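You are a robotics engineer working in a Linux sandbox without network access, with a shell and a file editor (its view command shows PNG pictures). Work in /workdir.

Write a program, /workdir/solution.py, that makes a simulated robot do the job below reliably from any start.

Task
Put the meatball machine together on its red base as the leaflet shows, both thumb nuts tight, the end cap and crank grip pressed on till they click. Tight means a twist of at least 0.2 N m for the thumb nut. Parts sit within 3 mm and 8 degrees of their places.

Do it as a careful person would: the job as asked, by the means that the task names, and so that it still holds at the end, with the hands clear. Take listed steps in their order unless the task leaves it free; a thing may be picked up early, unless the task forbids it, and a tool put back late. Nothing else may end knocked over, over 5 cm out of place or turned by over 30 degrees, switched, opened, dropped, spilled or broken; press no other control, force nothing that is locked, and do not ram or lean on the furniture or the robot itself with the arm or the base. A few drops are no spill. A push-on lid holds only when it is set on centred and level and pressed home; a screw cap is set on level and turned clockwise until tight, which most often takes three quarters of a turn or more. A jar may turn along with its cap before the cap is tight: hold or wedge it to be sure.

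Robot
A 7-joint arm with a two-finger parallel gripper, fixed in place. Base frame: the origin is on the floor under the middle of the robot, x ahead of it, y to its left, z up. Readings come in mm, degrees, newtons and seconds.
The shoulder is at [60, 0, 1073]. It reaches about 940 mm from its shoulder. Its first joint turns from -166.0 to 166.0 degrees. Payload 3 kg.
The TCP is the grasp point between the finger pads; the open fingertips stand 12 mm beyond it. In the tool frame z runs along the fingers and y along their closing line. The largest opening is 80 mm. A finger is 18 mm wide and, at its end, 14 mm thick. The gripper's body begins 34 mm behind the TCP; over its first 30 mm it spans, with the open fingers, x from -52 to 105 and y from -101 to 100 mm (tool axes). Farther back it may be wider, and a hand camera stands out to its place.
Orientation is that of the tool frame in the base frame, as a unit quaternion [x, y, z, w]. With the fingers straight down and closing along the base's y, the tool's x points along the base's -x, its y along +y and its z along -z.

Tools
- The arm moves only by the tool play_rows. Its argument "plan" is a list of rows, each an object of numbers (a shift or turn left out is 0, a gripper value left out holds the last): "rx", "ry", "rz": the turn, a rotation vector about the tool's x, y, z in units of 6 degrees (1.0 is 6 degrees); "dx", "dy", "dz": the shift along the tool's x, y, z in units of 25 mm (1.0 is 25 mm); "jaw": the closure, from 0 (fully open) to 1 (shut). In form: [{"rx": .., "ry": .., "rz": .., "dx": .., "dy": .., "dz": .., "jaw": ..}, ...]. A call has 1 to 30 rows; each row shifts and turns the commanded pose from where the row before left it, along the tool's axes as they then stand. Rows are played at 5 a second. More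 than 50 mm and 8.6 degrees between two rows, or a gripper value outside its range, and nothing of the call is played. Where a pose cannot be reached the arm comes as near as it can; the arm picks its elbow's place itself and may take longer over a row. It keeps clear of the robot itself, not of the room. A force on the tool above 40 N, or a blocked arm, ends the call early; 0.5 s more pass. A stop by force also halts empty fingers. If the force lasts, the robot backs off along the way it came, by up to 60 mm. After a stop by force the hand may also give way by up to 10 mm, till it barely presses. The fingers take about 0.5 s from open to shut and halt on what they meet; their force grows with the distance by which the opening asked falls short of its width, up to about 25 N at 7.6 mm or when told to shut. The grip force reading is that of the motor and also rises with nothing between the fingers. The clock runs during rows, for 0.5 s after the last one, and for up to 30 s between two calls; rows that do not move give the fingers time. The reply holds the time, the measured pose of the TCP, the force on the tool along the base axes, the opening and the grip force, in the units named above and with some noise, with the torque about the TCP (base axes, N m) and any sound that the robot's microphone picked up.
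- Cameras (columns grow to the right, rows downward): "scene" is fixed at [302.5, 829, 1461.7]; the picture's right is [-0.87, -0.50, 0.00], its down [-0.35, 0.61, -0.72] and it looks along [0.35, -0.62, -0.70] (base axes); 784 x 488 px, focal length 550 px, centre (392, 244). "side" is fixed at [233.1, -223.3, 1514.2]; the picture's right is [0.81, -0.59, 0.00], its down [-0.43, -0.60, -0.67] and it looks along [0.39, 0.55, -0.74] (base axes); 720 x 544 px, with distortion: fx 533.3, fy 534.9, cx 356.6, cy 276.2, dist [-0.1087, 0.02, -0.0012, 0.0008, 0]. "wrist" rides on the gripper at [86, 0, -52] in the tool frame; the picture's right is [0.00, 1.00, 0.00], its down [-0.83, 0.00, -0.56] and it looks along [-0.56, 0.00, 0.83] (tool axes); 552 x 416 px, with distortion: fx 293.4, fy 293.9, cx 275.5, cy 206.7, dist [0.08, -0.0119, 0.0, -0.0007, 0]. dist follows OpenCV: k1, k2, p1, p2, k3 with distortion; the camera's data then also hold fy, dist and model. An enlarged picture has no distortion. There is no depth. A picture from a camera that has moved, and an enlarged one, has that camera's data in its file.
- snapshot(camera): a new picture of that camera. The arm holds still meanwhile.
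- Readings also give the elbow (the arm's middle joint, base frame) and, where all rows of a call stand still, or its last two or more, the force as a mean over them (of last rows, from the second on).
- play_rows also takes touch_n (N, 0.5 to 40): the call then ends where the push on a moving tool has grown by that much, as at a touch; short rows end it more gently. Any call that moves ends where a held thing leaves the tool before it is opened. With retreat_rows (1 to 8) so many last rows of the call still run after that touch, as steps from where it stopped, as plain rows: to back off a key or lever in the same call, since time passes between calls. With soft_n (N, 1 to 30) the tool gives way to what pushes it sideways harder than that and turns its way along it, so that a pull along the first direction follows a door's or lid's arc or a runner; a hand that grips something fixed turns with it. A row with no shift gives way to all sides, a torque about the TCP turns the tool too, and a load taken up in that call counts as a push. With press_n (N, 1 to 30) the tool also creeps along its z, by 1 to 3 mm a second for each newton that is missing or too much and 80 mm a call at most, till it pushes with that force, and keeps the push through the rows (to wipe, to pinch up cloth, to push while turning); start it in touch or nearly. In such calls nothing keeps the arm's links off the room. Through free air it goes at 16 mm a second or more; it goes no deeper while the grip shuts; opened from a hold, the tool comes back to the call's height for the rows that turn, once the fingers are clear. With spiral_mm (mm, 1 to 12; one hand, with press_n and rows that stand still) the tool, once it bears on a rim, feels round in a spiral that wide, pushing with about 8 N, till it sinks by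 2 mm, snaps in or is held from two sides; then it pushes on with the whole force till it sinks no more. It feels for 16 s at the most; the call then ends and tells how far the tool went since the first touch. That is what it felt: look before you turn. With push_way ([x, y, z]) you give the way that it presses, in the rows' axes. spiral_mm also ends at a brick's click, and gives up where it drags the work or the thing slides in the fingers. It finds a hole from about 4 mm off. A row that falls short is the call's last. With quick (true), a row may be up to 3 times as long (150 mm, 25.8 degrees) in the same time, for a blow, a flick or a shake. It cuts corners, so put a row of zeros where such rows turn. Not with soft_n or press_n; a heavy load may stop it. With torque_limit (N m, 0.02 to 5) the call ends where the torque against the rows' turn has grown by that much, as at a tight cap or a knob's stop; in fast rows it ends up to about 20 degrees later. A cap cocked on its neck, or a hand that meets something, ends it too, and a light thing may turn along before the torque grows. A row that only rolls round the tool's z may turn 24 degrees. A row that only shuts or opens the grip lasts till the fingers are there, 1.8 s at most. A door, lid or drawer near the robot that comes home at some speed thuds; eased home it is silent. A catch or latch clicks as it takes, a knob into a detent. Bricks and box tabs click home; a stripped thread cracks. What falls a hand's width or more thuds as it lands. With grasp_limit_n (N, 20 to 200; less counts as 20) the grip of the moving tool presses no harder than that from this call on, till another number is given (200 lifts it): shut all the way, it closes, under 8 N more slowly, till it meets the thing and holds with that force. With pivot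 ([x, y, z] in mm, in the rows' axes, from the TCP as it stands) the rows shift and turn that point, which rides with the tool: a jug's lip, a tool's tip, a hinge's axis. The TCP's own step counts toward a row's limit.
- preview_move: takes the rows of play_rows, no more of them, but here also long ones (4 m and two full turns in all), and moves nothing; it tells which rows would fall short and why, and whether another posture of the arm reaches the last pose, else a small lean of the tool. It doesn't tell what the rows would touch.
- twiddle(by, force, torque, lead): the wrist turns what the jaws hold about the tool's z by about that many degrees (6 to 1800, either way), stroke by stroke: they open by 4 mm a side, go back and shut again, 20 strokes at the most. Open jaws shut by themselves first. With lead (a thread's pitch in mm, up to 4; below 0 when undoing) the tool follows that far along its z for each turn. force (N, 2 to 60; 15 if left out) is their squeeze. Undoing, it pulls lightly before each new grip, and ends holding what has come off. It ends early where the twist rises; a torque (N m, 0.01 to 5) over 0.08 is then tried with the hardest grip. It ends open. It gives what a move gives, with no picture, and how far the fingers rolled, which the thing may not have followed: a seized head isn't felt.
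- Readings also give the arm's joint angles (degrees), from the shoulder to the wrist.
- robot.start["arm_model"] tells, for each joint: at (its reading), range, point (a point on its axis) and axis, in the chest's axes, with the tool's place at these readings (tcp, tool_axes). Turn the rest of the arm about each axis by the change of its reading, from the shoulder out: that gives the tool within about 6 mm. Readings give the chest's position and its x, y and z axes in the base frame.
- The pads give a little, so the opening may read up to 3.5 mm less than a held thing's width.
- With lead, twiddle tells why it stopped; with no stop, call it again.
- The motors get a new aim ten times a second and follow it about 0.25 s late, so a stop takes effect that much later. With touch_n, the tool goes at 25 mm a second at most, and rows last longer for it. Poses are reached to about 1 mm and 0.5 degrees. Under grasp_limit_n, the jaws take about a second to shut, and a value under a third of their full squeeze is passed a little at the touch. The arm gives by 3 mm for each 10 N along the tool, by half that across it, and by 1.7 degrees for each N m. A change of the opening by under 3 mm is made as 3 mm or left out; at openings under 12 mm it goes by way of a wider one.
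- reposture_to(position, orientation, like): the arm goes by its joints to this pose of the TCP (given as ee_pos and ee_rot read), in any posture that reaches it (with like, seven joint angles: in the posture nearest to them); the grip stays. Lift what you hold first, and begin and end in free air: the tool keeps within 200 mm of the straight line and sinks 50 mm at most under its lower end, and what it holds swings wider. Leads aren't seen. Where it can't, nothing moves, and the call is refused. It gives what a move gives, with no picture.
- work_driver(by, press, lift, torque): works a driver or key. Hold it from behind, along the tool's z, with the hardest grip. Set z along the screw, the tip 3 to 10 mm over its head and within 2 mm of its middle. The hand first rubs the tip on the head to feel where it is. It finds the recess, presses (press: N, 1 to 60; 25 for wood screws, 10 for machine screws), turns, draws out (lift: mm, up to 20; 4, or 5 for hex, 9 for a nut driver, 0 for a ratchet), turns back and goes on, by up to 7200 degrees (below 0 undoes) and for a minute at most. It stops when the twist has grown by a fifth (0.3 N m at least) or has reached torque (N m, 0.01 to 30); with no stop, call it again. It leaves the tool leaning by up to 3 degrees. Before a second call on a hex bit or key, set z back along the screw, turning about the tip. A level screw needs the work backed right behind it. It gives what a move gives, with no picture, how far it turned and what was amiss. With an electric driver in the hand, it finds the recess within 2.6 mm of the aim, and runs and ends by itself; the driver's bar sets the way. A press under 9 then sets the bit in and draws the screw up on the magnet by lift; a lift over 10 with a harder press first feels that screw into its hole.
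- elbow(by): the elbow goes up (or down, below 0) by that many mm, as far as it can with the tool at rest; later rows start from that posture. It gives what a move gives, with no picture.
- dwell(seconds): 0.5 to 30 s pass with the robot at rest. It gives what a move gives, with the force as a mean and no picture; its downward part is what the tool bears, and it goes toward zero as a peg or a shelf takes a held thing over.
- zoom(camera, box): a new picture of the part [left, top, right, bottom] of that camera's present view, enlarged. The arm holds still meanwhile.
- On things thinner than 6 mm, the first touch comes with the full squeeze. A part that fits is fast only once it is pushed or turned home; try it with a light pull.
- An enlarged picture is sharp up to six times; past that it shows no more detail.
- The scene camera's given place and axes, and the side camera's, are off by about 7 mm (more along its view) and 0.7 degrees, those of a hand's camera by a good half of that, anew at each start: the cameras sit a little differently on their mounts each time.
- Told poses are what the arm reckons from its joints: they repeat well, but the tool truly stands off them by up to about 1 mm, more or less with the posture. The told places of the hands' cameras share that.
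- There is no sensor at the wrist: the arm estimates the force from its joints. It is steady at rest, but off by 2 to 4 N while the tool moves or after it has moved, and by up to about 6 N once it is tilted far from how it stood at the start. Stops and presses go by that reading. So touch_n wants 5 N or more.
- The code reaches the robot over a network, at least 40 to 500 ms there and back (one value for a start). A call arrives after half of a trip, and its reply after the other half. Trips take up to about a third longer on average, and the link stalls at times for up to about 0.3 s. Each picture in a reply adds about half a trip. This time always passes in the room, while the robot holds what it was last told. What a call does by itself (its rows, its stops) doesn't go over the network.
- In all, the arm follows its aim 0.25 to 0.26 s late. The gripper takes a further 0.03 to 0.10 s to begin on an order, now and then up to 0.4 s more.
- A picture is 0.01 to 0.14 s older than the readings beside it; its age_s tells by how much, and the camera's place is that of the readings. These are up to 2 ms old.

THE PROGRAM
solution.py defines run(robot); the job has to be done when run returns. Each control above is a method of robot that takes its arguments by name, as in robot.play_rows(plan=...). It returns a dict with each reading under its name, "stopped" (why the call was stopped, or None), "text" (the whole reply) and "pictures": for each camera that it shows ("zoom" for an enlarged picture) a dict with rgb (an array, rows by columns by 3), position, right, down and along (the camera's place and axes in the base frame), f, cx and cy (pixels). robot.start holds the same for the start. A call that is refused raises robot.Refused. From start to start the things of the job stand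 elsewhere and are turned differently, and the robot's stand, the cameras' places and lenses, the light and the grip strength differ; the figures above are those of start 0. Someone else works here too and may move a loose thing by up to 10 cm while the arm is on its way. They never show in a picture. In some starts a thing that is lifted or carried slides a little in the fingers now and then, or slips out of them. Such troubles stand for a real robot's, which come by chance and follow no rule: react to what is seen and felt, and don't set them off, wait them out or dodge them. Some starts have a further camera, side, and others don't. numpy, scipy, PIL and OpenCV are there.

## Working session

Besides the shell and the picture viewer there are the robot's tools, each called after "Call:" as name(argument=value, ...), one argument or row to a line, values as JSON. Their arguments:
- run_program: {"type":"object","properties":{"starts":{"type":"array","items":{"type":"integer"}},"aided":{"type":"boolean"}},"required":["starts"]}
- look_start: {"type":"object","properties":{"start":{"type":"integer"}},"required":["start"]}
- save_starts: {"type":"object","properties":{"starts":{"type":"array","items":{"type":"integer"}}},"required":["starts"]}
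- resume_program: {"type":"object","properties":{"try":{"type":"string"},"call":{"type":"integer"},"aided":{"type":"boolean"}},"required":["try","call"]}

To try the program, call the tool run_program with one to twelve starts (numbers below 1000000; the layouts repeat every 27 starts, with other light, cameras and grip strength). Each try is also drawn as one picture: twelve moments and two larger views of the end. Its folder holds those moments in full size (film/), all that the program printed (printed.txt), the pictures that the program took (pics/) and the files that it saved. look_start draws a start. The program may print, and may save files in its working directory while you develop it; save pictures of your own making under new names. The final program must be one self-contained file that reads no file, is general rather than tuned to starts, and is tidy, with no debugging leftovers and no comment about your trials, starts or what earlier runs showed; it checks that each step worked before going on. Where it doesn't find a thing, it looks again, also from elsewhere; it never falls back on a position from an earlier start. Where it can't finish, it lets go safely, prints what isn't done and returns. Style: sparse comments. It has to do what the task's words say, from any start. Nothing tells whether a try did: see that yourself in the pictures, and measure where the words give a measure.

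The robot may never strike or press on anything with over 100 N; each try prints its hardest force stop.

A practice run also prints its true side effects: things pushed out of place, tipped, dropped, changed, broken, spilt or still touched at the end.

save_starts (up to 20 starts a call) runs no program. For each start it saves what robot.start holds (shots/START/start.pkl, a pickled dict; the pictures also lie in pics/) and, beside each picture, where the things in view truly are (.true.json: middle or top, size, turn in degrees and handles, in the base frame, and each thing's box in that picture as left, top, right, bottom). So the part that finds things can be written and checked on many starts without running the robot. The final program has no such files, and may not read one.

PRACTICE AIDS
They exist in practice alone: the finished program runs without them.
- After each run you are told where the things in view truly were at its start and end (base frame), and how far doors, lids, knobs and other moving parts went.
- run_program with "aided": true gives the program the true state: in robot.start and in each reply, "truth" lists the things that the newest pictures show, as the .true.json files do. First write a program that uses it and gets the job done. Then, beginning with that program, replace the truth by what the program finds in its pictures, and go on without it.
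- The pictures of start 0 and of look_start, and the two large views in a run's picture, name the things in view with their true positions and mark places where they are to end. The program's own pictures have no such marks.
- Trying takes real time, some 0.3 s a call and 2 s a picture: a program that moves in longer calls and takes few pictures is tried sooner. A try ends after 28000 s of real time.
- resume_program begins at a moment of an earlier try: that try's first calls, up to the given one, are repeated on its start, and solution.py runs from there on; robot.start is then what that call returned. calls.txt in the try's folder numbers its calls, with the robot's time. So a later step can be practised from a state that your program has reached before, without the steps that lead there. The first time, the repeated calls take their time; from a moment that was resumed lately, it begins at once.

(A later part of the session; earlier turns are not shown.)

```bash
cd /workdir; cat dev/p0_head.py dev/p2_parts.py dev/p5_kin.py
```

```text
"""Puts the meatball machine together. Lengths are in mm, angles in degrees, poses are 4x4 matrices."""
import collections
import contextlib
import copy
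import functools
import itertools
import math

import cv2
import numpy as np
from numpy.linalg import inv
from scipy.spatial.transform import Rotation

EX, EY, EZ = np.eye(3)


def unit(v):
    v = np.asarray(v, float)
    return v / np.maximum(np.linalg.norm(v, axis=-1, keepdims=True), 1e-12)


def frame(rot=None, at=(0, 0, 0)):
    pose = np.eye(4)
    if rot is not None:
        pose[:3, :3] = rot
    pose[:3, 3] = at
    return pose


def shift(x, y=None, z=None):
    return frame(at=x if y is None else (x, y, z))


def spin(vector):
    return frame(cv2.Rodrigues(np.asarray(vector, float))[0])


def turn(axis, degrees):
    return spin(unit(axis) * math.radians(degrees))


def apply(pose, points):
    return np.asarray(points, float) @ pose[:3, :3].T + pose[:3, 3]


def rotvec(pose):
    return Rotation.from_matrix(pose[:3, :3]).as_rotvec()


def angle(a, b):
    return math.degrees(math.acos(np.clip(unit(a) @ unit(b), -1, 1)))


def swing(a, b):
    """The shortest turn that takes direction a to direction b."""
    axis = np.cross(a, b)
    if np.linalg.norm(axis) < 1e-9:
        axis = np.cross(a, EX if abs(a[0]) < 0.9 else EY)
    return turn(axis, angle(a, b))


def about(point, pose):
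    return shift(point) @ pose @ shift(-np.asarray(point, float))


def blend(a, b, share):
    pose = a @ spin(rotvec(inv(a) @ b) * share)
    pose[:3, 3] = a[:3, 3] + (b[:3, 3] - a[:3, 3]) * share
    return pose


def gap(a, b):
    return np.linalg.norm(a[:3, 3] - b[:3, 3]), math.degrees(np.linalg.norm(rotvec(inv(a) @ b)))


def heading(pose):
    return math.degrees(math.atan2(pose[1, 0], pose[0, 0]))


def wrap(degrees, period=360):
    return (degrees + period / 2) % period - period / 2


# ---------------------------------------------------------------- the kit
# The base's frame: origin under its middle, x toward the right post, y away from the label.

POST, PIN = 66, 65
BOARD_HEIGHT = 750
DOWN = frame(np.diag([-1.0, 1, -1]))


def rod(radius, bottom, top, at=(0, 0)):
    return Lathe([(0, bottom), (radius, bottom), (radius, top), (0, top)], at)


def tube(inner, outer, bottom, top, at=(0, 0)):
    return Lathe([(inner, bottom), (outer, bottom), (outer, top), (inner, top)], at)


def plate(half_width, middle, end):
    def hole(radius, x):
        r = radius + 1
        return Lathe([(0, -1), (r, -1), (r, 0), (radius, 1), (radius, 7), (r, 8), (r, 9), (0, 9)], (x, 0))
    return Shape([Block((-80, -half_width, 0), (80, half_width, 8))], [hole(middle, 0), hole(end, POST), hole(end, -POST)])


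BASE = Shape([Block((-90, -55, 0), (90, 55, 13.5)),
              Lathe([(27, 13), (31.5, 13), (31.5, 16.5), (28.5, 16.5), (27, 15)]),
              *(Lathe([(0, 13), (9, 13), (9, 71.6), (6, 71.6), (6, 167), (5, 168), (3, 168), (3, 187.5), (2, 189), (0, 189)],
                      (x, 0)) for x in (POST, -POST))])
BOARD = Shape([Block((-360, -195, -10), (360, 125, 0))])
RED_DRAWINGS = np.array([(-161, 197), (-83, 198), (2, 197), (82, 153), (-79, 107), (82, 108), (162, 112), (31, 85), (82, 69),
                         (162, 48), (82, 23), (-160, 18), (-89, 15), (-18, 12)])
HOLDERS = Shape([tube(20.5, 24.5, 0, 18, (-230, -145)), tube(20.5, 24.5, 0, 30, (-230, -35)), rod(15, 0, 8, (-310, -145)),
                 rod(5, 0, 10, (160, -60)), Block((166, 15, 0), (174, 55, 8)), Block((216, 15, 0), (224, 55, 8)),
                 *(Block((x - 4, y - w, 0), (x + 4, y + w, 12)) for x in (-45, 45) for y, w in ((-107, 27), (-173, 14)))])

SHAPES = {
    'catch cup': Shape([Lathe([(0, 0), (24.8, 0), (28, 34), (26.9, 34), (23.9, 2), (0, 2)])]),
    'carrier plate': plate(27, 20.6, 6.45),
    'nozzle': Shape([Lathe([(9.4, 0), (12.6, 0), (20, 10.5), (20, 16), (28, 16), (28, 32), (25.9, 32), (24.5, 30.5),
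                            (24.5, 20.4), (16.9, 20.4), (16.9, 16)])]),
    'die plate': Shape([tube(18.5, 23.9, 0, 4), Lathe([(3.6, 0), (8, 0), (8, 18), (5, 18), (3.6, 16.6)]),
                        *(Block(lo, hi) for a, b in ((7, 20), (-20, -7))
                          for lo, hi in (((a, -3, 0), (b, 3, 3.9)), ((-3, a, 0), (3, b, 3.9))))]),
    'barrel': Shape([Lathe([(21.4, 0), (23, 0), (23.9, 1.7), (23.9, 50.3), (23, 52), (21.4, 52), (20.6, 51), (20.6, 1)])]),
    'feed spindle': Shape([Lathe([(0, 0), (1.4, 0), (3, 4), (3, 9.2), (6, 9.2), (6, 99), (2.9, 99), (2.9, 119), (2.1, 120),
                                  (0, 120)]), Block((-3.9, -3.9, 99), (3.9, 3.9, 109)), Flight(19.6, 12.7, 17, 2.25, 3.2, 0)]),
    'hopper': Shape([Lathe([(25.4, 0), (27.5, 0), (27.5, 11), (47, 24), (47, 31), (43.9, 31), (43.9, 24.7), (20.6, 10.4),
                            (20.6, 8.5), (24.6, 8.5), (24.6, 1)])]),
    'bridge bar': plate(14, 9, 3.45),
    'bearing bush': Shape([Lathe([(6.4, 0), (8.7, 0), (8.7, 7), (12, 7), (12, 24), (7, 24), (6.4, 23.2)])]),
    'thumb nut': Shape([Lathe([(3.2, 0), (8, 0), (8, 4), (12.3, 4), (12.3, 14), (3.2, 14)])]),
    'crank': Shape([Block((-10.8, -10.8, 0), (10.8, 10.8, 10)), Block((10, -7.6, 0.1), (73.6, 7.6, 8.3)),
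                    Lathe([(0, 8), (3.9, 8), (3.9, 33), (3, 34.2), (0, 34.2)], (PIN, 0))],
                   [Block((-4.7, -4.7, -0.2), (4.7, 4.7, 10.2))]),
    'end cap': Shape([Lathe([(4.3, 0), (9, 0), (9, 13), (6, 16), (0, 16), (0, 11), (3, 11), (3, 1.3)])]),
    'crank grip': Shape([Lathe([(5.4, 0), (10, 0), (10, 26), (11.4, 32), (10.5, 39), (6.1, 42), (0, 42), (0, 25), (4, 25),
                                (4, 1.4)], smooth=(2, 3))]),
}
SQUARE = Shape([rod(2.9, 99, 119), Block((-3.9, -3.9, 99), (3.9, 3.9, 109))])
ROUND = ('catch cup', 'nozzle', 'barrel', 'hopper', 'bearing bush', 'thumb nut', 'end cap', 'crank grip')
FLAT = ('crank', 'carrier plate', 'bridge bar')
SWINGING = ('crank', 'crank grip')
REVERSIBLE = ('barrel', 'carrier plate', 'bridge bar')
# Where the board has a holder for a part.
HOMES = {'carrier plate': (0, -107, 11.5), 'bridge bar': (0, -173, 11.5), 'feed spindle': (-230, -35, 0)}
COLOURS = {'die plate': 'brass', 'bearing bush': 'brass', 'end cap': 'red', 'bridge bar': 'red',
           'thumb nut': 'black', 'crank grip': 'black'}
# Tilts, and rolls about the part's own axis, in which it is looked for: the usual ones, then the others.
RESTS = {
    'hopper': (((0, 8), (0,)), ((16, 24, 32, 150, 160, 170, 180), (0,))),
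    'die plate': (((0, 14), (0, 30, 60)), ((28, 42, 90, 140, 155, 170), (0, 30, 60))),
    'nozzle': (((0, 12), (0,)), ((24, 36, 48, 60, 75, 90, 110, 165, 180), (0,))),
    'barrel': (((0, 12), (0,)), ((24, 78, 90, 102), (0,))),
    'catch cup': (((0, 12), (0,)), ((24, 36, 72, 84, 96, 165, 180), (0,))),
    'bearing bush': (((0,), (0,)), ((25, 70, 90, 110, 155, 180), (0,))),
    'thumb nut': (((0,), (0,)), ((25, 60, 90, 155, 180), (0,))),
    'end cap': (((0, 90), (0,)), ((25, 60, 120, 155, 180), (0,))),
    'crank grip': (((0, 86), (0,)), ((20, 68, 104, 180), (0,))),
    'crank': (((0,), (0,)), ((-20, -10, 0, 10, 20), (0, 90, 180, 270))),
    'feed spindle': (((0, 100), (0, 90, 180, 270)), ((15, 80, 90, 110), (0, 90, 180, 270))),
    'carrier plate': (((0,), (0,)), ((0, 10), (-20, 0, 20, 90))),
    'bridge bar': (((0,), (0,)), ((0, 10), (-20, 0, 20, 90))),
}
# Tilts in which a part can be laid aside, where there is another than upright.
STANCES = {'catch cup': (0, 85), 'nozzle': (0, 67), 'barrel': (0, 90), 'feed spindle': (101,), 'bearing bush': (0, 90),
           'thumb nut': (0, 90), 'end cap': (0, 90), 'crank grip': (0, 87)}

# Where the pads can bear on a part: its width there, and the strip's range in x and z, in a frame whose y crosses it.
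Strip = collections.namedtuple('Strip', 'width x z cost at tilts', defaults=(0, np.eye(4), range(-170, 181, 10)))


def endwise(length, radius):
    return Strip(length, (0, 0), (-radius, radius), 4, shift(0, 0, length / 2) @ turn(EX, 90), (0,))


STRIPS = {
    'catch cup': [Strip(55.5, (0, 0), (18, 34)), Strip(4, (0, 0), (20, 34), 3, shift(0, 26.3, 0)), endwise(34, 24)],
    'carrier plate': [Strip(8.5, (0, 0), (0, 8), 0, shift(0, 22.75, 0), range(-40, 41, 10)),
                      Strip(54, (-60, 60), (0, 8), 0, tilts=range(-40, 41, 10))],
    'nozzle': [Strip(56, (0, 0), (16, 32)), Strip(5.4, (0, 0), (21, 32), 3, shift(0, 25.3, 0))],
    'die plate': [Strip(16, (0, 0), (5, 18)), Strip(47.8, (0, 0), (0, 4))],
    'barrel': [Strip(47.8, (0, 0), (10, 51)), Strip(5.6, (0, 0), (36, 51), 3, shift(0, 21.1, 0)), endwise(52, 23)],
    'feed spindle': [Strip(12, (0, 0), (56, 99)), Strip(6, (0, 0), (111, 119), 3), Strip(39.2, (0, 0), (20, 42), 5),
                     *(Strip(width, (0, 0), (-3, 3), 7, shift(0, 0, 32) @ turn(EX, skew))
                       for width, skew in ((47, 22), (47, -22), (51, 45), (51, -45)))],
    'hopper': [Strip(4, (0, 0), (24.5, 31), 0, shift(0, 45, 0))],
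    'bridge bar': [Strip(28, (-60, 60), (0, 8), tilts=range(-40, 41, 10))],
    'bearing bush': [Strip(24, (0, 0), (7, 24)), endwise(24, 8)],
    'thumb nut': [Strip(24.6, (0, 0), (4, 14)), endwise(14, 8)],
    'crank': [*(Strip(width, x, z, 0, turn(EZ, yaw), range(-60, 61, 10))
                for yaw, sign in ((0, 1), (180, -1))
                for width, x, z in ((15, sorted((20 * sign, 50 * sign)), (0, 8)), (21.6, (-7, 8), (0, 10)))),
              *(Strip(7.8, (0, 0), (16, 33), 4, shift(PIN, 0, 0) @ turn(EZ, yaw), range(-100, 101, 20)) for yaw in range(0, 360, 45))],
    'end cap': [Strip(18, (0, 0), (0, 13)), endwise(16, 6)],
    'crank grip': [Strip(20, (0, 0), (2, 26)), Strip(22.4, (0, 0), (29, 39)), endwise(42, 6)],
}
BALANCE = {'feed spindle': (0, 0, 48), 'crank': (28, 0, 6)}

# The leaflet's steps: each part's seat on the base, the heights at which it begins to fit onto other parts,
# and how far above its seat it stands before it is screwed or pressed home.
Step = collections.namedtuple('Step', 'seat gates proud', defaults=(0,))
STEPS = {
    'catch cup': Step((0, 0, 15.4), {'base': 17}),
    'carrier plate': Step((0, 0, 71.6), {'base': 189}),
    'nozzle': Step((0, 0, 63.7), {'carrier plate': 79.6}),
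    'die plate': Step((0, 0, 84), {'nozzle': 95.6}),
    'barrel': Step((0, 0, 88.3), {'nozzle': 95.6}),
    'feed spindle': Step((0, 0, 93.3), {'barrel': 135}),
    'hopper': Step((0, 0, 131.8), {'barrel': 140}),
    'bridge bar': Step((0, 0, 167.3), {'feed spindle': 206, 'base': 189}),
    'bearing bush': Step((0, 0, 169), {'feed spindle': 213.3, 'bridge bar': 175.3}),
    'thumb nut 1': Step((POST, 0, 175.7), {'base': 189}, 6.2),
    'thumb nut 2': Step((-POST, 0, 175.7), {'base': 189}, 6.2),
    'crank': Step((0, 0, 193.3), {'feed spindle': 213.3}),
    'end cap': Step((0, 0, 203.5), {'feed spindle': 213.3}, 2),
    'crank grip': Step((PIN, 0, 200.5), {'crank': 227.5}, 3),
}

# ---------------------------------------------------------------- the arm's geometry

class Kinematics:
    REST = np.array([0.0, 10, 0, 110, 0, 65, -45])

    def __init__(self, start):
        model = start['arm_model']
        chest = frame(np.array(start['chest axes']).T, start['chest position'])
        self.zero = np.array(model['at'], float)
        self.low, self.high = np.array(model['range'], float).T
        self.points = apply(chest, model['point'])
        self.axes = unit(model['axis']) @ chest[:3, :3].T
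        self.tool = chest @ frame(Rotation.from_matrix(np.array(model['tool_axes']).T).as_matrix(), model['tcp'])
        self.shoulder = self.points[0]
        cross = np.array([np.cross(np.eye(3), a) for a in self.axes])
        self.twist = np.zeros((2, 7, 4, 4))
        for k, rot in enumerate((cross, cross @ cross)):
            self.twist[k, :, :3, :3] = rot
            self.twist[k, :, :3, 3] = -np.einsum('nij,nj->ni', rot, self.points)

    def links(self, q):
        """How far each link is moved from where it stood at the start."""
        a = np.radians(q - self.zero)[:, None, None]
        moves = np.eye(4) + np.sin(a) * self.twist[0] + (1 - np.cos(a)) * self.twist[1]
        for i in range(1, 7):
            moves[i] = moves[i - 1] @ moves[i]
        return moves

    def forward(self, q):
        return self.links(q)[6] @ self.tool

    def joints(self, moves):
        return (np.einsum('nij,nj->ni', moves[:, :3, :3], self.points) + moves[:, :3, 3],
                np.einsum('nij,nj->ni', moves[:, :3, :3], self.axes))

    def solve(self, goal, seed, relax=0.0, margin=4, rounds=40):
        """Joint angles for a tool pose, or None. With relax the spare freedom goes toward an easy posture."""
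        low, high = self.low + margin, self.high - margin
        q = np.clip(seed, low, high)
        for i in range(rounds):
            moves = self.links(q)
            pose = moves[6] @ self.tool
            miss = np.r_[goal[:3, 3] - pose[:3, 3], 300 * cv2.Rodrigues(goal[:3, :3] @ pose[:3, :3].T)[0].ravel()]
            size = np.linalg.norm(miss)
            if size < 0.3 and (not relax or i > 12):
                return q
            points, axes = self.joints(moves)
            jac = np.r_[np.cross(axes, pose[:3, 3] - points).T, 300 * axes.T] * (np.pi / 180)
            miss *= min(1, 150 / max(size, 1e-9))
            drift = np.zeros(7)
            if relax and i < 12:
                drift = relax * (self.REST - q) * (0, 0, 1, 0, 0.3, 0, 0)
                drift += 3 * relax * (np.maximum(low + 15 - q, 0) - np.maximum(q - high + 15, 0))
            for _ in range(2):
                step = drift + jac.T @ np.linalg.solve(jac @ jac.T + (0.002 + size * 0.004) * np.eye(6), miss - jac @ drift)
                stuck = ((q <= low) & (step < 0)) | ((q >= high) & (step > 0))
                if not stuck.any():
                    break
                jac, drift = jac * ~stuck, drift * ~stuck
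            q = np.clip(q + step, low, high)
        return None

    def may_reach(self, goal):
        wrist = goal[:3, 3] - 207 * goal[:3, 2] - self.shoulder
        along = wrist @ goal[:3, 2]
        return math.hypot(along, math.sqrt(wrist @ wrist - along ** 2) - 88) < 716

    def postures(self, goal):
        """Elbow-up postures that reach a tool pose, the easiest first."""
        if not self.may_reach(goal):
            return []
        wrist, found = goal[:3, 3] - 207 * goal[:3, 2] - self.shoulder, []
        for roll in (0, 110, -110):
            seed = self.REST.copy()
            seed[0], seed[4] = math.degrees(math.atan2(wrist[1], wrist[0])), roll
            pose = self.forward(seed)
            spare = heading(inv(pose) @ swing(goal[:3, 2], pose[:3, 2]) @ goal)
            seed[6] += wrap(spare * np.sign(self.axes[6] @ self.tool[:3, 2]))
            q = self.solve(goal, seed, relax=0.6)
            if q is not None and abs(q[2]) < 75 and not any(np.abs(q - p).max() < 25 for p in found):
                found.append(q)
                if self.strain(q) < 1:
                    break
        return sorted(found, key=self.strain)

    def swivels(self, goal, q):
        """Other postures for the same tool pose, with the elbow ever farther to either side."""
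        ends = {1: q, -1: q}
        for _, side in itertools.product(range(5), ends):
            if ends[side] is not None:
                ends[side] = self.solve(goal, ends[side] + (0, 0, 22 * side, 0, 0, 0, 0))
                if ends[side] is not None:
                    yield ends[side]

    def strain(self, q):
        near = np.maximum(0, 1 - np.minimum(q - self.low, self.high - q) / 25)
        return (q[2] / 60) ** 2 + (q[4] / 120) ** 2 + 3 * np.sum(near ** 2) + 3 * max(0, 1 - (q[3] - 25) / 25) ** 2
```

```bash
cd /workdir; cat dev/d_log.py; cat dev/t_plan.py; ls runs | tail -12; nproc
```

```text
# ======== development wrapper
import pickle, time, os, traceback, glob
np.set_printoptions(precision=1, suppress=True, linewidth=200)
class Dev: n = 0; calls = 0; job = None; t0 = time.time(); truth = {}; pend = []; logf = None; quiet = False
def log(*a):
    Dev.logf = Dev.logf or open('log.txt', 'w')
    print('[%d %.0fs/%.0f]' % (Dev.calls, Dev.job.arm.reading['t'], time.time() - Dev.t0), *a, file=Dev.logf, flush=True)
def rel(T):
    T = inv(Dev.job.world.base) @ T
    return '(%.1f %.1f %.1f | %.1f %.1f yaw %.0f)' % (*T[:3, 3], *np.degrees(np.arcsin(np.clip(T[:2, 2], -1, 1))), heading(T))
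def vs_truth(name, T):
    ts = [t for t in Dev.truth.get(kind_of(name), [])]
    if not ts: return ''
    m = apply(T, shape_of(name).middle); t = min(ts, key=lambda t: np.linalg.norm(m - t['centre']))
    return 'err %s tilt %s' % (Dev.job.world.base[:3, :3].T @ (m - t['centre']), t['tilt'])
def flush():
    job = Dev.job
    for v, meta in Dev.pend:
        w = job.world
        items = [(shape_of(n), T) for n, T in w.poses.items()] + [(BASE, w.base)]
        held = [(shape_of(job.arm.held[0]), meta['tool'] @ job.arm.held[1])] if job.arm.held else []
        bl, v.blockers = v.blockers, v.blockers[:1]
        S = 2; im = cv2.resize(v.rgb, None, fx=S, fy=S, interpolation=cv2.INTER_CUBIC)
        for k, (sh, T) in enumerate(items + held):
            if v.inside(v.project(apply(T, sh.skin()[::30]))[0]).any():
                for u in v.outline(sh, T, 1.5, [x for j, x in enumerate(items + held) if j != k])[1]:
                    cv2.circle(im, tuple(np.round((u * S + .5) * 4).astype(int).tolist()), 4, (0, 255, 0) if k < len(items) else (255, 0, 255), -1, cv2.LINE_AA, 2)
        v.blockers = bl
        cv2.imwrite('v%03d.jpg' % meta['n'], cv2.resize(im, None, fx=1 / S, fy=1 / S, interpolation=cv2.INTER_AREA)[..., ::-1], [1, 88])
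        meta.update(poses=dict(w.poses), fitted=list(w.fitted), base=w.base, board=w.board, held=job.arm.held, fix=job.arm.mount.fix)
        pickle.dump(meta, open('v%03d.pkl' % meta['n'], 'wb'))
    Dev.pend = []
_call, _picture = Arm.call, Arm.picture
def call(self, control, **a):
    if control != 'zoom' and Dev.job.world is not None: flush()
    try: r = _call(self, control, **a)
    except Refusal as e: log('    REFUSED', e); raise
    except Trouble: Dev.calls += 1; log('   ', control, 'DROP', self.reading['stopped'], rel(self.pose)); raise
    Dev.calls += 1
    if r.get('truth'):
        for k in {t['name'] for t in r['truth']}: Dev.truth[k] = [t for t in r['truth'] if t['name'] == k]
    extra = {k: v for k, v in r.items() if k not in Dev.keys and not k.startswith(('joints allow', 'mean force', 'stops so far', 'stopped in row')) and 'times;' not in k}
    if control == 'reposture_to': extra['dq'] = np.abs(self.q - a['like']).max().round(1); extra['q'] = self.q.round()
    if control != 'zoom':
        opts = {k: v for k, v in a.items() if k not in ('plan', 'position', 'orientation', 'like')}
        log('   ', control, len(a.get('plan', ())), opts, rel(self.pose) if Dev.job.world else '', 'F', np.array(r.get('ft_force', ())), 'Tz', r.get('ft_torque', (0,) * 3)[2], 'w', r.get('width'), (r['stopped'] or '').replace('the force on the tool changed by as much as was asked', 'TOUCH').split('; the commanded')[0], extra or '')
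    if 0: log('      TEXT', ' / '.join(l for l in r['text'].split('\n') if not l.startswith(('ee_', 'joint', 'elbow', 'chest', 'ft_force', 't:'))))
    return r
def picture(self, points, tiles=1):
    v = _picture(self, points, tiles); Dev.n += 1
    Dev.pend.append((v, dict(n=Dev.n, tag='', png=cv2.imencode('.png', v.rgb)[1], told=v.told, focal=v.focal, centre=v.centre, tool=self.pose, width=self.width, q=self.q, truth=dict(Dev.truth))))
    log('    picture v%03d' % Dev.n, 'f %.0f' % v.focal[0])
    return v
Arm.call, Arm.picture = call, picture
def wrap_(cls, name, before=None, after=None):
    f = getattr(cls, name)
    def g(self, *a, **k):
        if before: before(self, *a, **k)
        try: r = f(self, *a, **k)
        except Trouble as t:
            log('  TROUBLE in', name, t); raise
        except Exception:
            if name in ('advance', 'recover'): log('CRASH', traceback.format_exc())
            raise
        if after: after(self, r, *a, **k)
        return r
    setattr(cls, name, g)
def save_state(job, name):
    w = job.world
    pickle.dump(dict(t=job.arm.reading['t'], base=w.base, board=w.board, poses=w.poses, fitted=w.fitted, clutter=w.clutter, fix=job.arm.mount.fix, doubts=w.doubts, mishaps=w.mishaps,
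                     aim=job.arm.aim, shut_in=job.shut_in, start=Dev.start), open('state%04d.pkl' % Dev.calls, 'wb'))
    log('ADVANCE', name, 'grip force', job.arm.reading['grasp_force'])
wrap_(Job, 'advance', save_state)
wrap_(Job, 'recover', lambda j: log('RECOVER'))
wrap_(Job, 'take', lambda j, p: log('  TAKE', p.name, 'final' if p.final else 'aside', 'cost %.1f w %.1f open %d tau %.0f' % (p.cost, p.grip.width, p.pick.opening, angle(p.grip.pose[:3, 2], -EZ)), rel(j.world.poses[p.name]), 'q', p.pick.posture.round()),
      lambda j, r, p: r or log('  NOT TAKEN'))
wrap_(Job, 'grasp', after=lambda j, r, *a: log('  grasped w %.1f force %.1f' % (j.arm.width, j.arm.reading['grasp_force'])))
def where(n):
    T = Dev.job.world.poses.get(n)
    return 'LOST' if T is None else rel(T) + ' ' + vs_truth(n, T)
def qs():
    q, Dev.q = Dev.q, []
    return ' '.join('%.0f' % (100 * v) for v in q[-12:])
wrap_(Scout, 'resting', lambda *a: qs(), lambda s, r, name, *a: log('  resting', qs(), where(name)))
_quality, _support = quality, support
def quality(*a):
    Dev.q.append(_quality(*a)); return Dev.q[-1]
def support(*a):
    Dev.s.append(_support(*a)); return Dev.s[-1]
Dev.q, Dev.s = [], []
def pre_hold(j, *a): Dev.hold = j.arm.held[1]; Dev.q = []
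def post_hold(j, r, *a):
    d = j.arm.held[1] @ inv(Dev.hold); m = shape_of(j.arm.held[0]).middle
    log('  hold q', qs(), 'moved', apply(j.arm.held[1], m) - apply(Dev.hold, m), 'rot', np.degrees(rotvec(d)), rel(j.arm.carried), vs_truth(j.arm.held[0], j.arm.carried))
wrap_(Job, 'check_hold', pre_hold, post_hold)
def pre_sight(s, v): Dev.s = []; Dev.b = s.world.base
wrap_(Scout, 'sight_machine', pre_sight, lambda s, r, v: log('  sight', r, ' '.join('%.2f/%.0f' % x for x in Dev.s[:4]), 'moved', (inv(Dev.b) @ s.world.base)[:3, 3], 'total', (inv(s.world.board) @ s.world.base)[:3, 3], '%.1f' % heading(inv(s.world.board) @ s.world.base)))
wrap_(Scout, 'sight_crank', after=lambda s, r, v: log('  crank', r, where('crank'), [(t['yaw'], t['tilt']) for t in Dev.truth.get('crank', [])]))
wrap_(Job, 'gates', after=lambda j, r, *a: log('  gates', *[rel(g) for g in r]))
wrap_(Job, 'lower', after=lambda j, r, *a: log('  LOWER short %.1f' % (j.arm.carried[2, 3] - r[2, 3]), rel(j.arm.carried)))
wrap_(Job, 'ease_in', after=lambda j, r, *a: log('  EASED', rel(j.arm.carried)))
wrap_(Job, 'bring', after=lambda j, r, *a: log('  brought, open %d' % r[1], rel(j.arm.pose), 'q', j.arm.q.round()))
wrap_(Job, 'square_up', after=lambda j, r: log('  SQUARED', rel(j.world.poses['feed spindle'])))
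wrap_(Scout, 'inspect', lambda *a: qs(), lambda s, r, n: log('  INSPECT', n, 'up %.1f' % r, 'q', qs(), where(n), [(t['centre'], t['yaw']) for t in Dev.truth.get(kind_of(n), [])]))
wrap_(Scout, 'look_near', lambda s, p: log('LOOK NEAR', apply(inv(s.world.base), p), 'missing', s.world.missing()) or setattr(Dev, 'miss', s.world.missing()),
      lambda s, r, p: log('  looked', [(n, where(n)) for n in Dev.miss], 'missing', s.world.missing()))
wrap_(Scout, 'set_up', after=lambda s, r, st: log('SET UP', s.world.base[:3, 3], heading(s.world.base), 'missing', s.world.missing()))
def resumed(scout, pictures):
    job, S = Dev.job, Dev.S
    job.arm.aim = S['aim']; job.arm.mount.fix = S['fix']
    w = job.arm.world = World(S.get('board', S['base'])); w.base, w.poses, w.fitted, w.clutter = S['base'], S['poses'], S['fitted'], S['clutter']
    w.doubts, w.mishaps = S.get('doubts', []), S.get('mishaps', [])
    def ortho(T): return frame(Rotation.from_matrix(T[:3, :3]).as_matrix(), T[:3, 3])
    w.base = ortho(w.base); w.poses = {n: ortho(T) for n, T in w.poses.items()}
    Planner.shut_in = lambda p: S['shut_in']
def run(robot):
    Dev.keys = set(robot.start) | {'stopped', 'text', 'pictures', 'truth'}
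    Dev.start = dict(robot.start)
    try:
        if robot.start['t'] > 0:
            files = sorted(glob.glob('/workdir/runs/*/state*.pkl'), key=os.path.getmtime, reverse=True)
            f, S = next((f, S) for f in files for S in [pickle.load(open(f, 'rb'))] if abs(S['t'] - robot.start['t']) < 1.5 and np.linalg.norm(S['aim'][:3, 3] - robot.start['ee_pos']) < 3)
            now, robot.start, Dev.start, Dev.S = robot.start, S['start'], S['start'], S
            Dev.keys |= set(S['start'])
            job = Dev.job = Job(robot); job.arm.reading = {**S['start'], **now}
            Dev.calls = int(f[-8:-4]); log('RESUMED', f); Scout.set_up = resumed
        else:
            job = Dev.job = Job(robot)
        job.run()
    except Exception:
        log(traceback.format_exc()); print(traceback.format_exc()[-600:])
    flush(); print('fitted', len(Dev.job.world.fitted), 'robot %.0f s, real %.0f s' % (Dev.job.arm.reading['t'], time.time() - Dev.t0))
from lib import *
for s in map(int,sys.argv[1:]):
    V,P=calibrated(s); b=P[0]; w=World(b); w.poses=pickle.load(open(f'/tmp/found{s}.pkl','rb')); w.clutter=np.r_[cloth_points(b,V[:6]),leaflet_points(b,V[:6])]
    if 'feed spindle' not in w.poses: w.poses['feed spindle']=b@shift(-230,-35,0)
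    K=Kinematics(pickle.load(open(f'/workdir/shots/{s}/start.pkl','rb'))); pl=Planner(w,K); o=f'{s}:'
    def show(p):
        g=p.grip.pose
        w.poses[p.name]=p.goal
        return f' {"" if p.final else "ASIDE-"}{p.name.split()[-1][:4]} {p.cost:.1f}/t{angle(g[:3,2],-EZ):.0f}'+('*' if p.lift[2]<49.9 else '')+(f'w{p.grip.width}' if p.grip.cost>4 else '')
    t0=time.time(); shut=pl.shut_in(); o+=str({k:round(float(v),1) for k,v in shut.items()})+'(%.0fs)'%(time.time()-t0)
    for n,(at,entry,_) in STEPS.items():
        t0=time.time(); goal=b@shift(at); top=max(apply(inv(b),w.cloud(w.loose())[:-len(w.clutter)])[:,2].max(),0)+12
        for m in list(shut):
            src=pl.source(m)
            if m==n: del shut[m]
            elif pl.hardship(src)<shut[m]-2 and (p:=pl.lay_aside(src)): o+=' EARLY'+show(p); del shut[m]
        for k in range(4):
            p=pl.next_move(n)
            if not p: o+=f' [{n} NONE]'; w.poses[n]=goal; break
            o+=show(p)
            if p.final: break
        if time.time()-t0>16: o+='(%.0fs)'%(time.time()-t0)
        w.fitted.append(n)
    print(o,flush=True)
009_start9
010_start5
011_start5
012_start5
013_start5
014_start5
015_start5
016_start5
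017_start5
018_start5
019_start27
019_start36
2
```

```bash
cd /workdir; cat dev/p1_solids.py dev/p3_view.py
```

```text
# ---------------------------------------------------------------- solids

def within(points, lo, hi):
    for axis in (2, 0, 1):
        column = points[:, axis]
        points = points[(column > lo[axis]) & (column < hi[axis])]
    return points


def segment_points(a, b, step):
    a, b = np.asarray(a, float), np.asarray(b, float)
    n = max(1, round(np.linalg.norm(b - a) / step))
    return a + ((np.arange(n) + 0.5) / n)[:, None] * (b - a), np.tile(unit(b - a), (n, 1))


class Lathe:
    """A solid of revolution about z. Its (r, z) outline runs outward along the bottom, then up."""
    CELL, RIM = 0.1, 4

    def __init__(self, outline, at=(0, 0), smooth=()):
        self.outline, self.at, self.smooth = np.array(outline, float), np.array([*at, 0.0]), smooth
        self.radius, self.top = self.outline.max(0)
        self.bottom = self.outline[:, 1].min()
        self.lo = self.at + (-self.radius, -self.radius, self.bottom)
        self.hi = self.at + (self.radius, self.radius, self.top)
        self.corner = np.array([-self.radius - self.RIM, self.bottom - self.RIM])
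        size = np.array([2 * self.radius, self.top - self.bottom]) + 2 * self.RIM
        mask = np.zeros((size[::-1] / self.CELL).astype(int) + 1, np.uint8)
        for side in (1, -1):
            cv2.fillPoly(mask, [np.round((self.outline * (side, 1) - self.corner) / self.CELL).astype(np.int32)], 1)
        self.table = self.CELL * (cv2.distanceTransform(1 - mask, cv2.DIST_L2, 5)
                                  - np.maximum(cv2.distanceTransform(mask, cv2.DIST_L2, 5) - 1, 0))

    def distance(self, p):
        r, z = np.hypot(p[..., 0] - self.at[0], p[..., 1] - self.at[1]), p[..., 2]
        rc = np.minimum(r, self.radius + self.RIM - self.CELL)
        zc = np.clip(z, self.bottom - self.RIM, self.top + self.RIM - self.CELL)
        near = self.table[((zc - self.corner[1]) / self.CELL + 0.5).astype(int),
                          ((rc - self.corner[0]) / self.CELL + 0.5).astype(int)]
        return near + np.hypot(r - rc, z - zc)

    def creases(self, step):
        for i, (r, z) in enumerate(self.outline):
            if r > 0 and i not in self.smooth:
                a = np.linspace(0, 2 * np.pi, max(8, round(2 * np.pi * r / step)), endpoint=False)
                yield (self.at + np.c_[r * np.cos(a), r * np.sin(a), np.full(len(a), z)],
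                       np.c_[-np.sin(a), np.cos(a), 0 * a])

    def limbs(self, eye, step):
        x, y, height = eye - self.at
        for (r0, z0), (r1, z1) in zip(self.outline, np.roll(self.outline, -1, 0)):
            if z1 - z0 < max(0.5, step / 2):
                continue
            cosine = (r0 + (r0 - r1) / (z1 - z0) * (z0 - height)) / max(math.hypot(x, y), 1e-6)
            if abs(cosine) < 0.98:
                for side in (1, -1):
                    a = math.atan2(y, x) + side * math.acos(cosine)
                    c, s = math.cos(a), math.sin(a)
                    yield segment_points(self.at + (r0 * c, r0 * s, z0), self.at + (r1 * c, r1 * s, z1), step)


class Block:
    def __init__(self, lo, hi):
        self.lo, self.hi = np.array(lo, float), np.array(hi, float)

    def distance(self, p):
        d = np.abs(p - (self.lo + self.hi) / 2) - (self.hi - self.lo) / 2
        x, y, z = d[..., 0], d[..., 1], d[..., 2]
        outside = np.sqrt(np.maximum(x, 0) ** 2 + np.maximum(y, 0) ** 2 + np.maximum(z, 0) ** 2)
        return outside + np.minimum(np.maximum(np.maximum(x, y), z), 0)

    def creases(self, step):
        for axis in range(3):
            for picks in ((0, 0), (0, 1), (1, 0), (1, 1)):
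                a = np.where(np.insert(picks, axis, 0), self.hi, self.lo)
                yield segment_points(a, np.where(np.insert(picks, axis, 1), self.hi, self.lo), step)

    def limbs(self, eye, step):
        return ()


class Flight:
    """The right-handed blade of an auger."""

    def __init__(self, radius, start, pitch, turns, thickness, phase):
        self.radius, self.start, self.pitch, self.turns = radius, start, pitch, turns
        self.half, self.phase = thickness / 2, math.radians(phase)
        self.lo = np.array([-radius, -radius, start - self.half])
        self.hi = np.array([radius, radius, start + pitch * turns + self.half])

    def distance(self, p):
        share = (np.arctan2(p[..., 1], p[..., 0]) - self.phase) / (2 * np.pi) % 1
        lap = np.clip(np.round((p[..., 2] - self.start) / self.pitch - share), 0, np.floor(self.turns - share))
        off = np.abs(p[..., 2] - self.start - (lap + share) * self.pitch) - self.half
        out = np.hypot(p[..., 0], p[..., 1]) - self.radius
        return np.hypot(np.maximum(off, 0), np.maximum(out, 0)) + np.minimum(np.maximum(off, out), 0)

    def creases(self, step):
        t = np.linspace(1e-3, self.turns - 1e-3, round(2 * np.pi * self.radius * self.turns / step))
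        a = 2 * np.pi * t + self.phase
        along = unit(np.c_[-np.sin(a), np.cos(a), np.full(len(t), self.pitch / (2 * np.pi * self.radius))])
        for side in (self.half, -self.half):
            rim = np.c_[self.radius * np.cos(a), self.radius * np.sin(a), self.start + t * self.pitch + side]
            yield rim, along
            for end in rim[[0, -1]]:
                yield segment_points(end * (0, 0, 1), end, step)

    def limbs(self, eye, step):
        return ()


class Shape:
    def __init__(self, solids, holes=()):
        self.solids, self.holes = solids, holes
        self.lo = np.min([s.lo for s in solids], 0)
        self.hi = np.max([s.hi for s in solids], 0)
        self.middle = (self.lo + self.hi) / 2
        self.reach = np.linalg.norm(self.hi - self.lo) / 2
        self.cache = {}

    def distance(self, p):
        d = self.solids[0].distance(p)
        for solid in self.solids[1:]:
            d = np.minimum(d, solid.distance(p))
        for hole in self.holes:
            d = np.maximum(d, -hole.distance(p))
        return d

    def nearest(self, points, cap):
        """The least distance of some points from the solids, up to a cap."""
        points = within(points, self.lo - cap, self.hi + cap)
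        if self.holes or not len(points):
            return self.distance(points).min(initial=cap)
        for solid in self.solids:
            near = within(points, solid.lo - cap, solid.hi + cap)
            if len(near):
                cap = min(cap, solid.distance(near).min())
        return cap

    def normals(self, points):
        return unit(np.stack([self.distance(points + e) - self.distance(points - e) for e in 0.3 * np.eye(3)], -1))

    def skin(self, step=3.0):
        """Points all over the surface."""
        if ('skin', step) not in self.cache:
            grids = [np.stack(np.meshgrid(*(np.linspace(a - 0.4, b + 0.4, int((b - a) / step) + 2)
                                            for a, b in zip(s.lo, s.hi))), -1).reshape(-1, 3) for s in self.solids]
            points = np.concatenate([g[np.abs(s.distance(g)) < 0.6 * step] for g, s in zip(grids, self.solids)])
            points -= self.normals(points) * self.distance(points)[:, None]
            self.cache['skin', step] = points[np.abs(self.distance(points)) < 0.3]
        return self.cache['skin', step]

    def on_skin(self, pieces):
        pieces = list(pieces) or [(np.zeros((0, 3)), np.zeros((0, 3)))]
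        points, tangents = (np.concatenate(c) for c in zip(*pieces))
        keep = np.abs(self.distance(points)) < 0.25
        return points[keep], tangents[keep]

    def edges(self, eye, step):
        """Points on the creases and on the limbs seen from the eye, with their tangents."""
        if step not in self.cache:
            self.cache[step] = self.on_skin(c for s in (*self.solids, *self.holes) for c in s.creases(step))
        limbs = self.on_skin(c for s in self.solids for c in s.limbs(eye, step))
        return (np.concatenate(c) for c in zip(self.cache[step], limbs))

    def sketch(self, way, count=64):
        """A fixed number of the edge points, and their tangents, that show from about this direction."""
        key = tuple(np.round(way * 5).astype(int))
        if key not in self.cache:
            eye = self.middle + 500 * unit(key)
            points, tangents = self.edges(eye, 1.0)
            keep = np.flatnonzero(np.abs(tangents @ unit(key)) < 0.95)[::max(1, len(points) // 500)]
            keep = keep[~self.hides(points[keep], eye)]
            self.cache[key] = np.array([points, tangents])[:, keep[np.linspace(0, len(keep) - 1, count).astype(int)]]
        return self.cache[key]

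    def hides(self, points, eye):
        """Which points have this shape between them and the eye."""
        rays = unit(eye - points)
        with np.errstate(divide='ignore', invalid='ignore'):
            ends = (np.array([self.lo, self.hi])[:, None] - points) / rays
        t = np.maximum(np.nanmax(ends.min(0), 1), 0.3)
        last = np.minimum(np.nanmin(ends.max(0), 1), np.linalg.norm(eye - points, axis=1))
        hidden = np.zeros(len(points), bool)
        live = np.flatnonzero(t < last)
        for i in range(60):
            if not len(live):
                break
            d = self.distance(points[live] + rays[live] * t[live, None])
            hidden[live] = d < -0.12
            t[live] += np.maximum(d, 0.5 + 0.08 * i)
            live = live[(d >= -0.12) & (t[live] < last[live])]
        return hidden


# ---------------------------------------------------------------- fitting shapes to pictures

class Mount:
    """How a camera really sits, relative to its told pose."""

    def __init__(self):
        self.fix = np.eye(4)


class View:
    def __init__(self, picture, mount):
        self.mount = mount
        axes = np.array([picture['right'], picture['down'], picture['along']], float).T
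        self.told = frame(Rotation.from_matrix(axes).as_matrix(), picture['position'])
        self.focal = np.array([picture['f'], picture.get('fy', picture['f'])], float)
        self.centre = np.array([picture['cx'], picture['cy']], float)
        self.rgb = np.ascontiguousarray(picture['rgb'][..., :3])
        if 'dist' in picture:
            matrix = np.array([[self.focal[0], 0, self.centre[0]], [0, self.focal[1], self.centre[1]], [0, 0, 1]])
            self.rgb = cv2.undistort(self.rgb, matrix, np.array(picture['dist'], float))
        self.size = np.array(self.rgb.shape[1::-1])
        self.blockers = []
        image = np.log(cv2.GaussianBlur(self.rgb.astype(np.float32), (0, 0), 0.8) + 25)
        self.slopes = [cv2.Sobel(image, -1, 1 - k, k, ksize=3) / 8 for k in (0, 1)]
        self.grain = max(0.002, float(np.percentile(np.linalg.norm(self.slopes[0], axis=2), 40)))

    @property
    def pose(self):
        return self.told @ self.mount.fix

    def project(self, points):
        q = apply(inv(self.pose), points)
        return q[..., :2] / np.maximum(q[..., 2:], 1) * self.focal + self.centre, q[..., 2]

    def inside(self, uv, margin=2):
        return np.all((uv > margin) & (uv < self.size - 1 - margin), -1)

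    def ray(self, uv):
        xy = (np.asarray(uv, float) - self.centre) / self.focal
        return np.concatenate([xy, np.ones_like(xy[..., :1])], -1) @ self.pose[:3, :3].T

    def onto(self, uv, height):
        rays = self.ray(uv)
        return self.pose[:3, 3] + rays * ((height - self.pose[2, 3]) / rays[..., 2:])

    def masked(self):
        """Which pixels the fingers cover."""
        mask = np.zeros(self.rgb.shape[:2], np.uint8)
        for shape, pose in self.blockers:
            for solid in shape.solids:
                uv = self.project(apply(pose, list(itertools.product(*zip(solid.lo, solid.hi)))))[0]
                cv2.fillConvexPoly(mask, cv2.convexHull(np.round(uv).astype(np.int32)), 1)
        return cv2.dilate(mask, np.ones((9, 9), np.uint8))

    def outline(self, shape, pose, step, blockers=()):
        """The visible edge points of a shape: in space, in the picture, and their normals there."""
        eye = self.pose[:3, 3]
        own_eye = apply(inv(pose), eye)
        points, tangents = shape.edges(own_eye, step)
        uv, depth = self.project(apply(pose, points))
        keep = np.flatnonzero(self.inside(uv) & (depth > 10))
        keep = keep[~shape.hides(points[keep], own_eye)]
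        points, tangents, uv = apply(pose, points[keep]), tangents[keep] @ pose[:3, :3].T, uv[keep]
        keep = np.linalg.norm(np.cross(tangents, unit(points - eye)), axis=1) > 0.3
        for other, where in (*blockers, *self.blockers):
            keep[keep] = ~other.hides(apply(inv(where), points[keep]), apply(inv(where), eye))
        points, uv = points[keep], uv[keep]
        along = unit(self.project(points + 0.1 * tangents[keep])[0] - uv)
        return points, uv, along[:, ::-1] * (1, -1)

    def contrast(self, uv, normals, offsets):
        """How sharply the picture changes across each edge, at some offsets along its normal."""
        at = (uv[:, None] + normals[:, None] * offsets[:, None]).astype(np.float32)
        gx, gy = (cv2.remap(s, at, None, cv2.INTER_LINEAR) for s in self.slopes)
        nx, ny = normals[:, 0, None, None], normals[:, 1, None, None]
        across = np.linalg.norm(gx * nx + gy * ny, axis=2)
        return np.maximum(across - np.linalg.norm(gx * ny - gy * nx, axis=2), 0)

    def match(self, uv, normals, reach):
        """For each edge point the offsets in pixels to the clearest edges near it, and their clearness."""
        stride = max(1.0, reach / 30)
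        offsets = np.arange(-math.ceil(reach / stride) - 1, math.ceil(reach / stride) + 2) * stride
        g = self.contrast(uv, normals, offsets)
        left, mid, right = g[:, :-2], g[:, 1:-1], g[:, 2:]
        clear = self.clearness(mid) * (mid >= left) * (mid > right)
        pick = np.arange(len(uv))[:, None], np.argsort(-clear, 1)[:, :4]
        nudge = 0.5 * (left[pick] - right[pick]) / np.minimum(left[pick] - 2 * mid[pick] + right[pick], -1e-9)
        return offsets[1:-1][pick[1]] + stride * np.clip(nudge, -0.5, 0.5), clear[pick]

    def clearness(self, contrast):
        return np.clip((contrast - 1.5 * self.grain) / (contrast + 3 * self.grain + 0.01), 0, 1)

    def evidence(self, items, reach, blockers=()):
        """Rows of: an edge point, the way in which it is measured, its length, and four misses in mm with their clearness."""
        rows = [np.zeros((0, 15))]
        for k, (shape, pose) in enumerate(items):
            step = float(np.clip(round(shape.reach / 14), 1, 3))
            points, uv, normals = self.outline(shape, pose, step, (*items[:k], *items[k + 1:], *blockers))
            if len(points):
                q = apply(inv(self.pose), points)
                scale = self.focal[0] / q[:, 2:]
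                offsets, clear = self.match(uv, normals, max(2.0, reach * np.median(scale)))
                ways = np.c_[normals, -np.sum(normals * q[:, :2], 1) / q[:, 2]] @ self.pose[:3, :3].T
                rows.append(np.c_[points, ways, np.full(len(q), step), offsets / scale, clear])
        return np.concatenate(rows)
```

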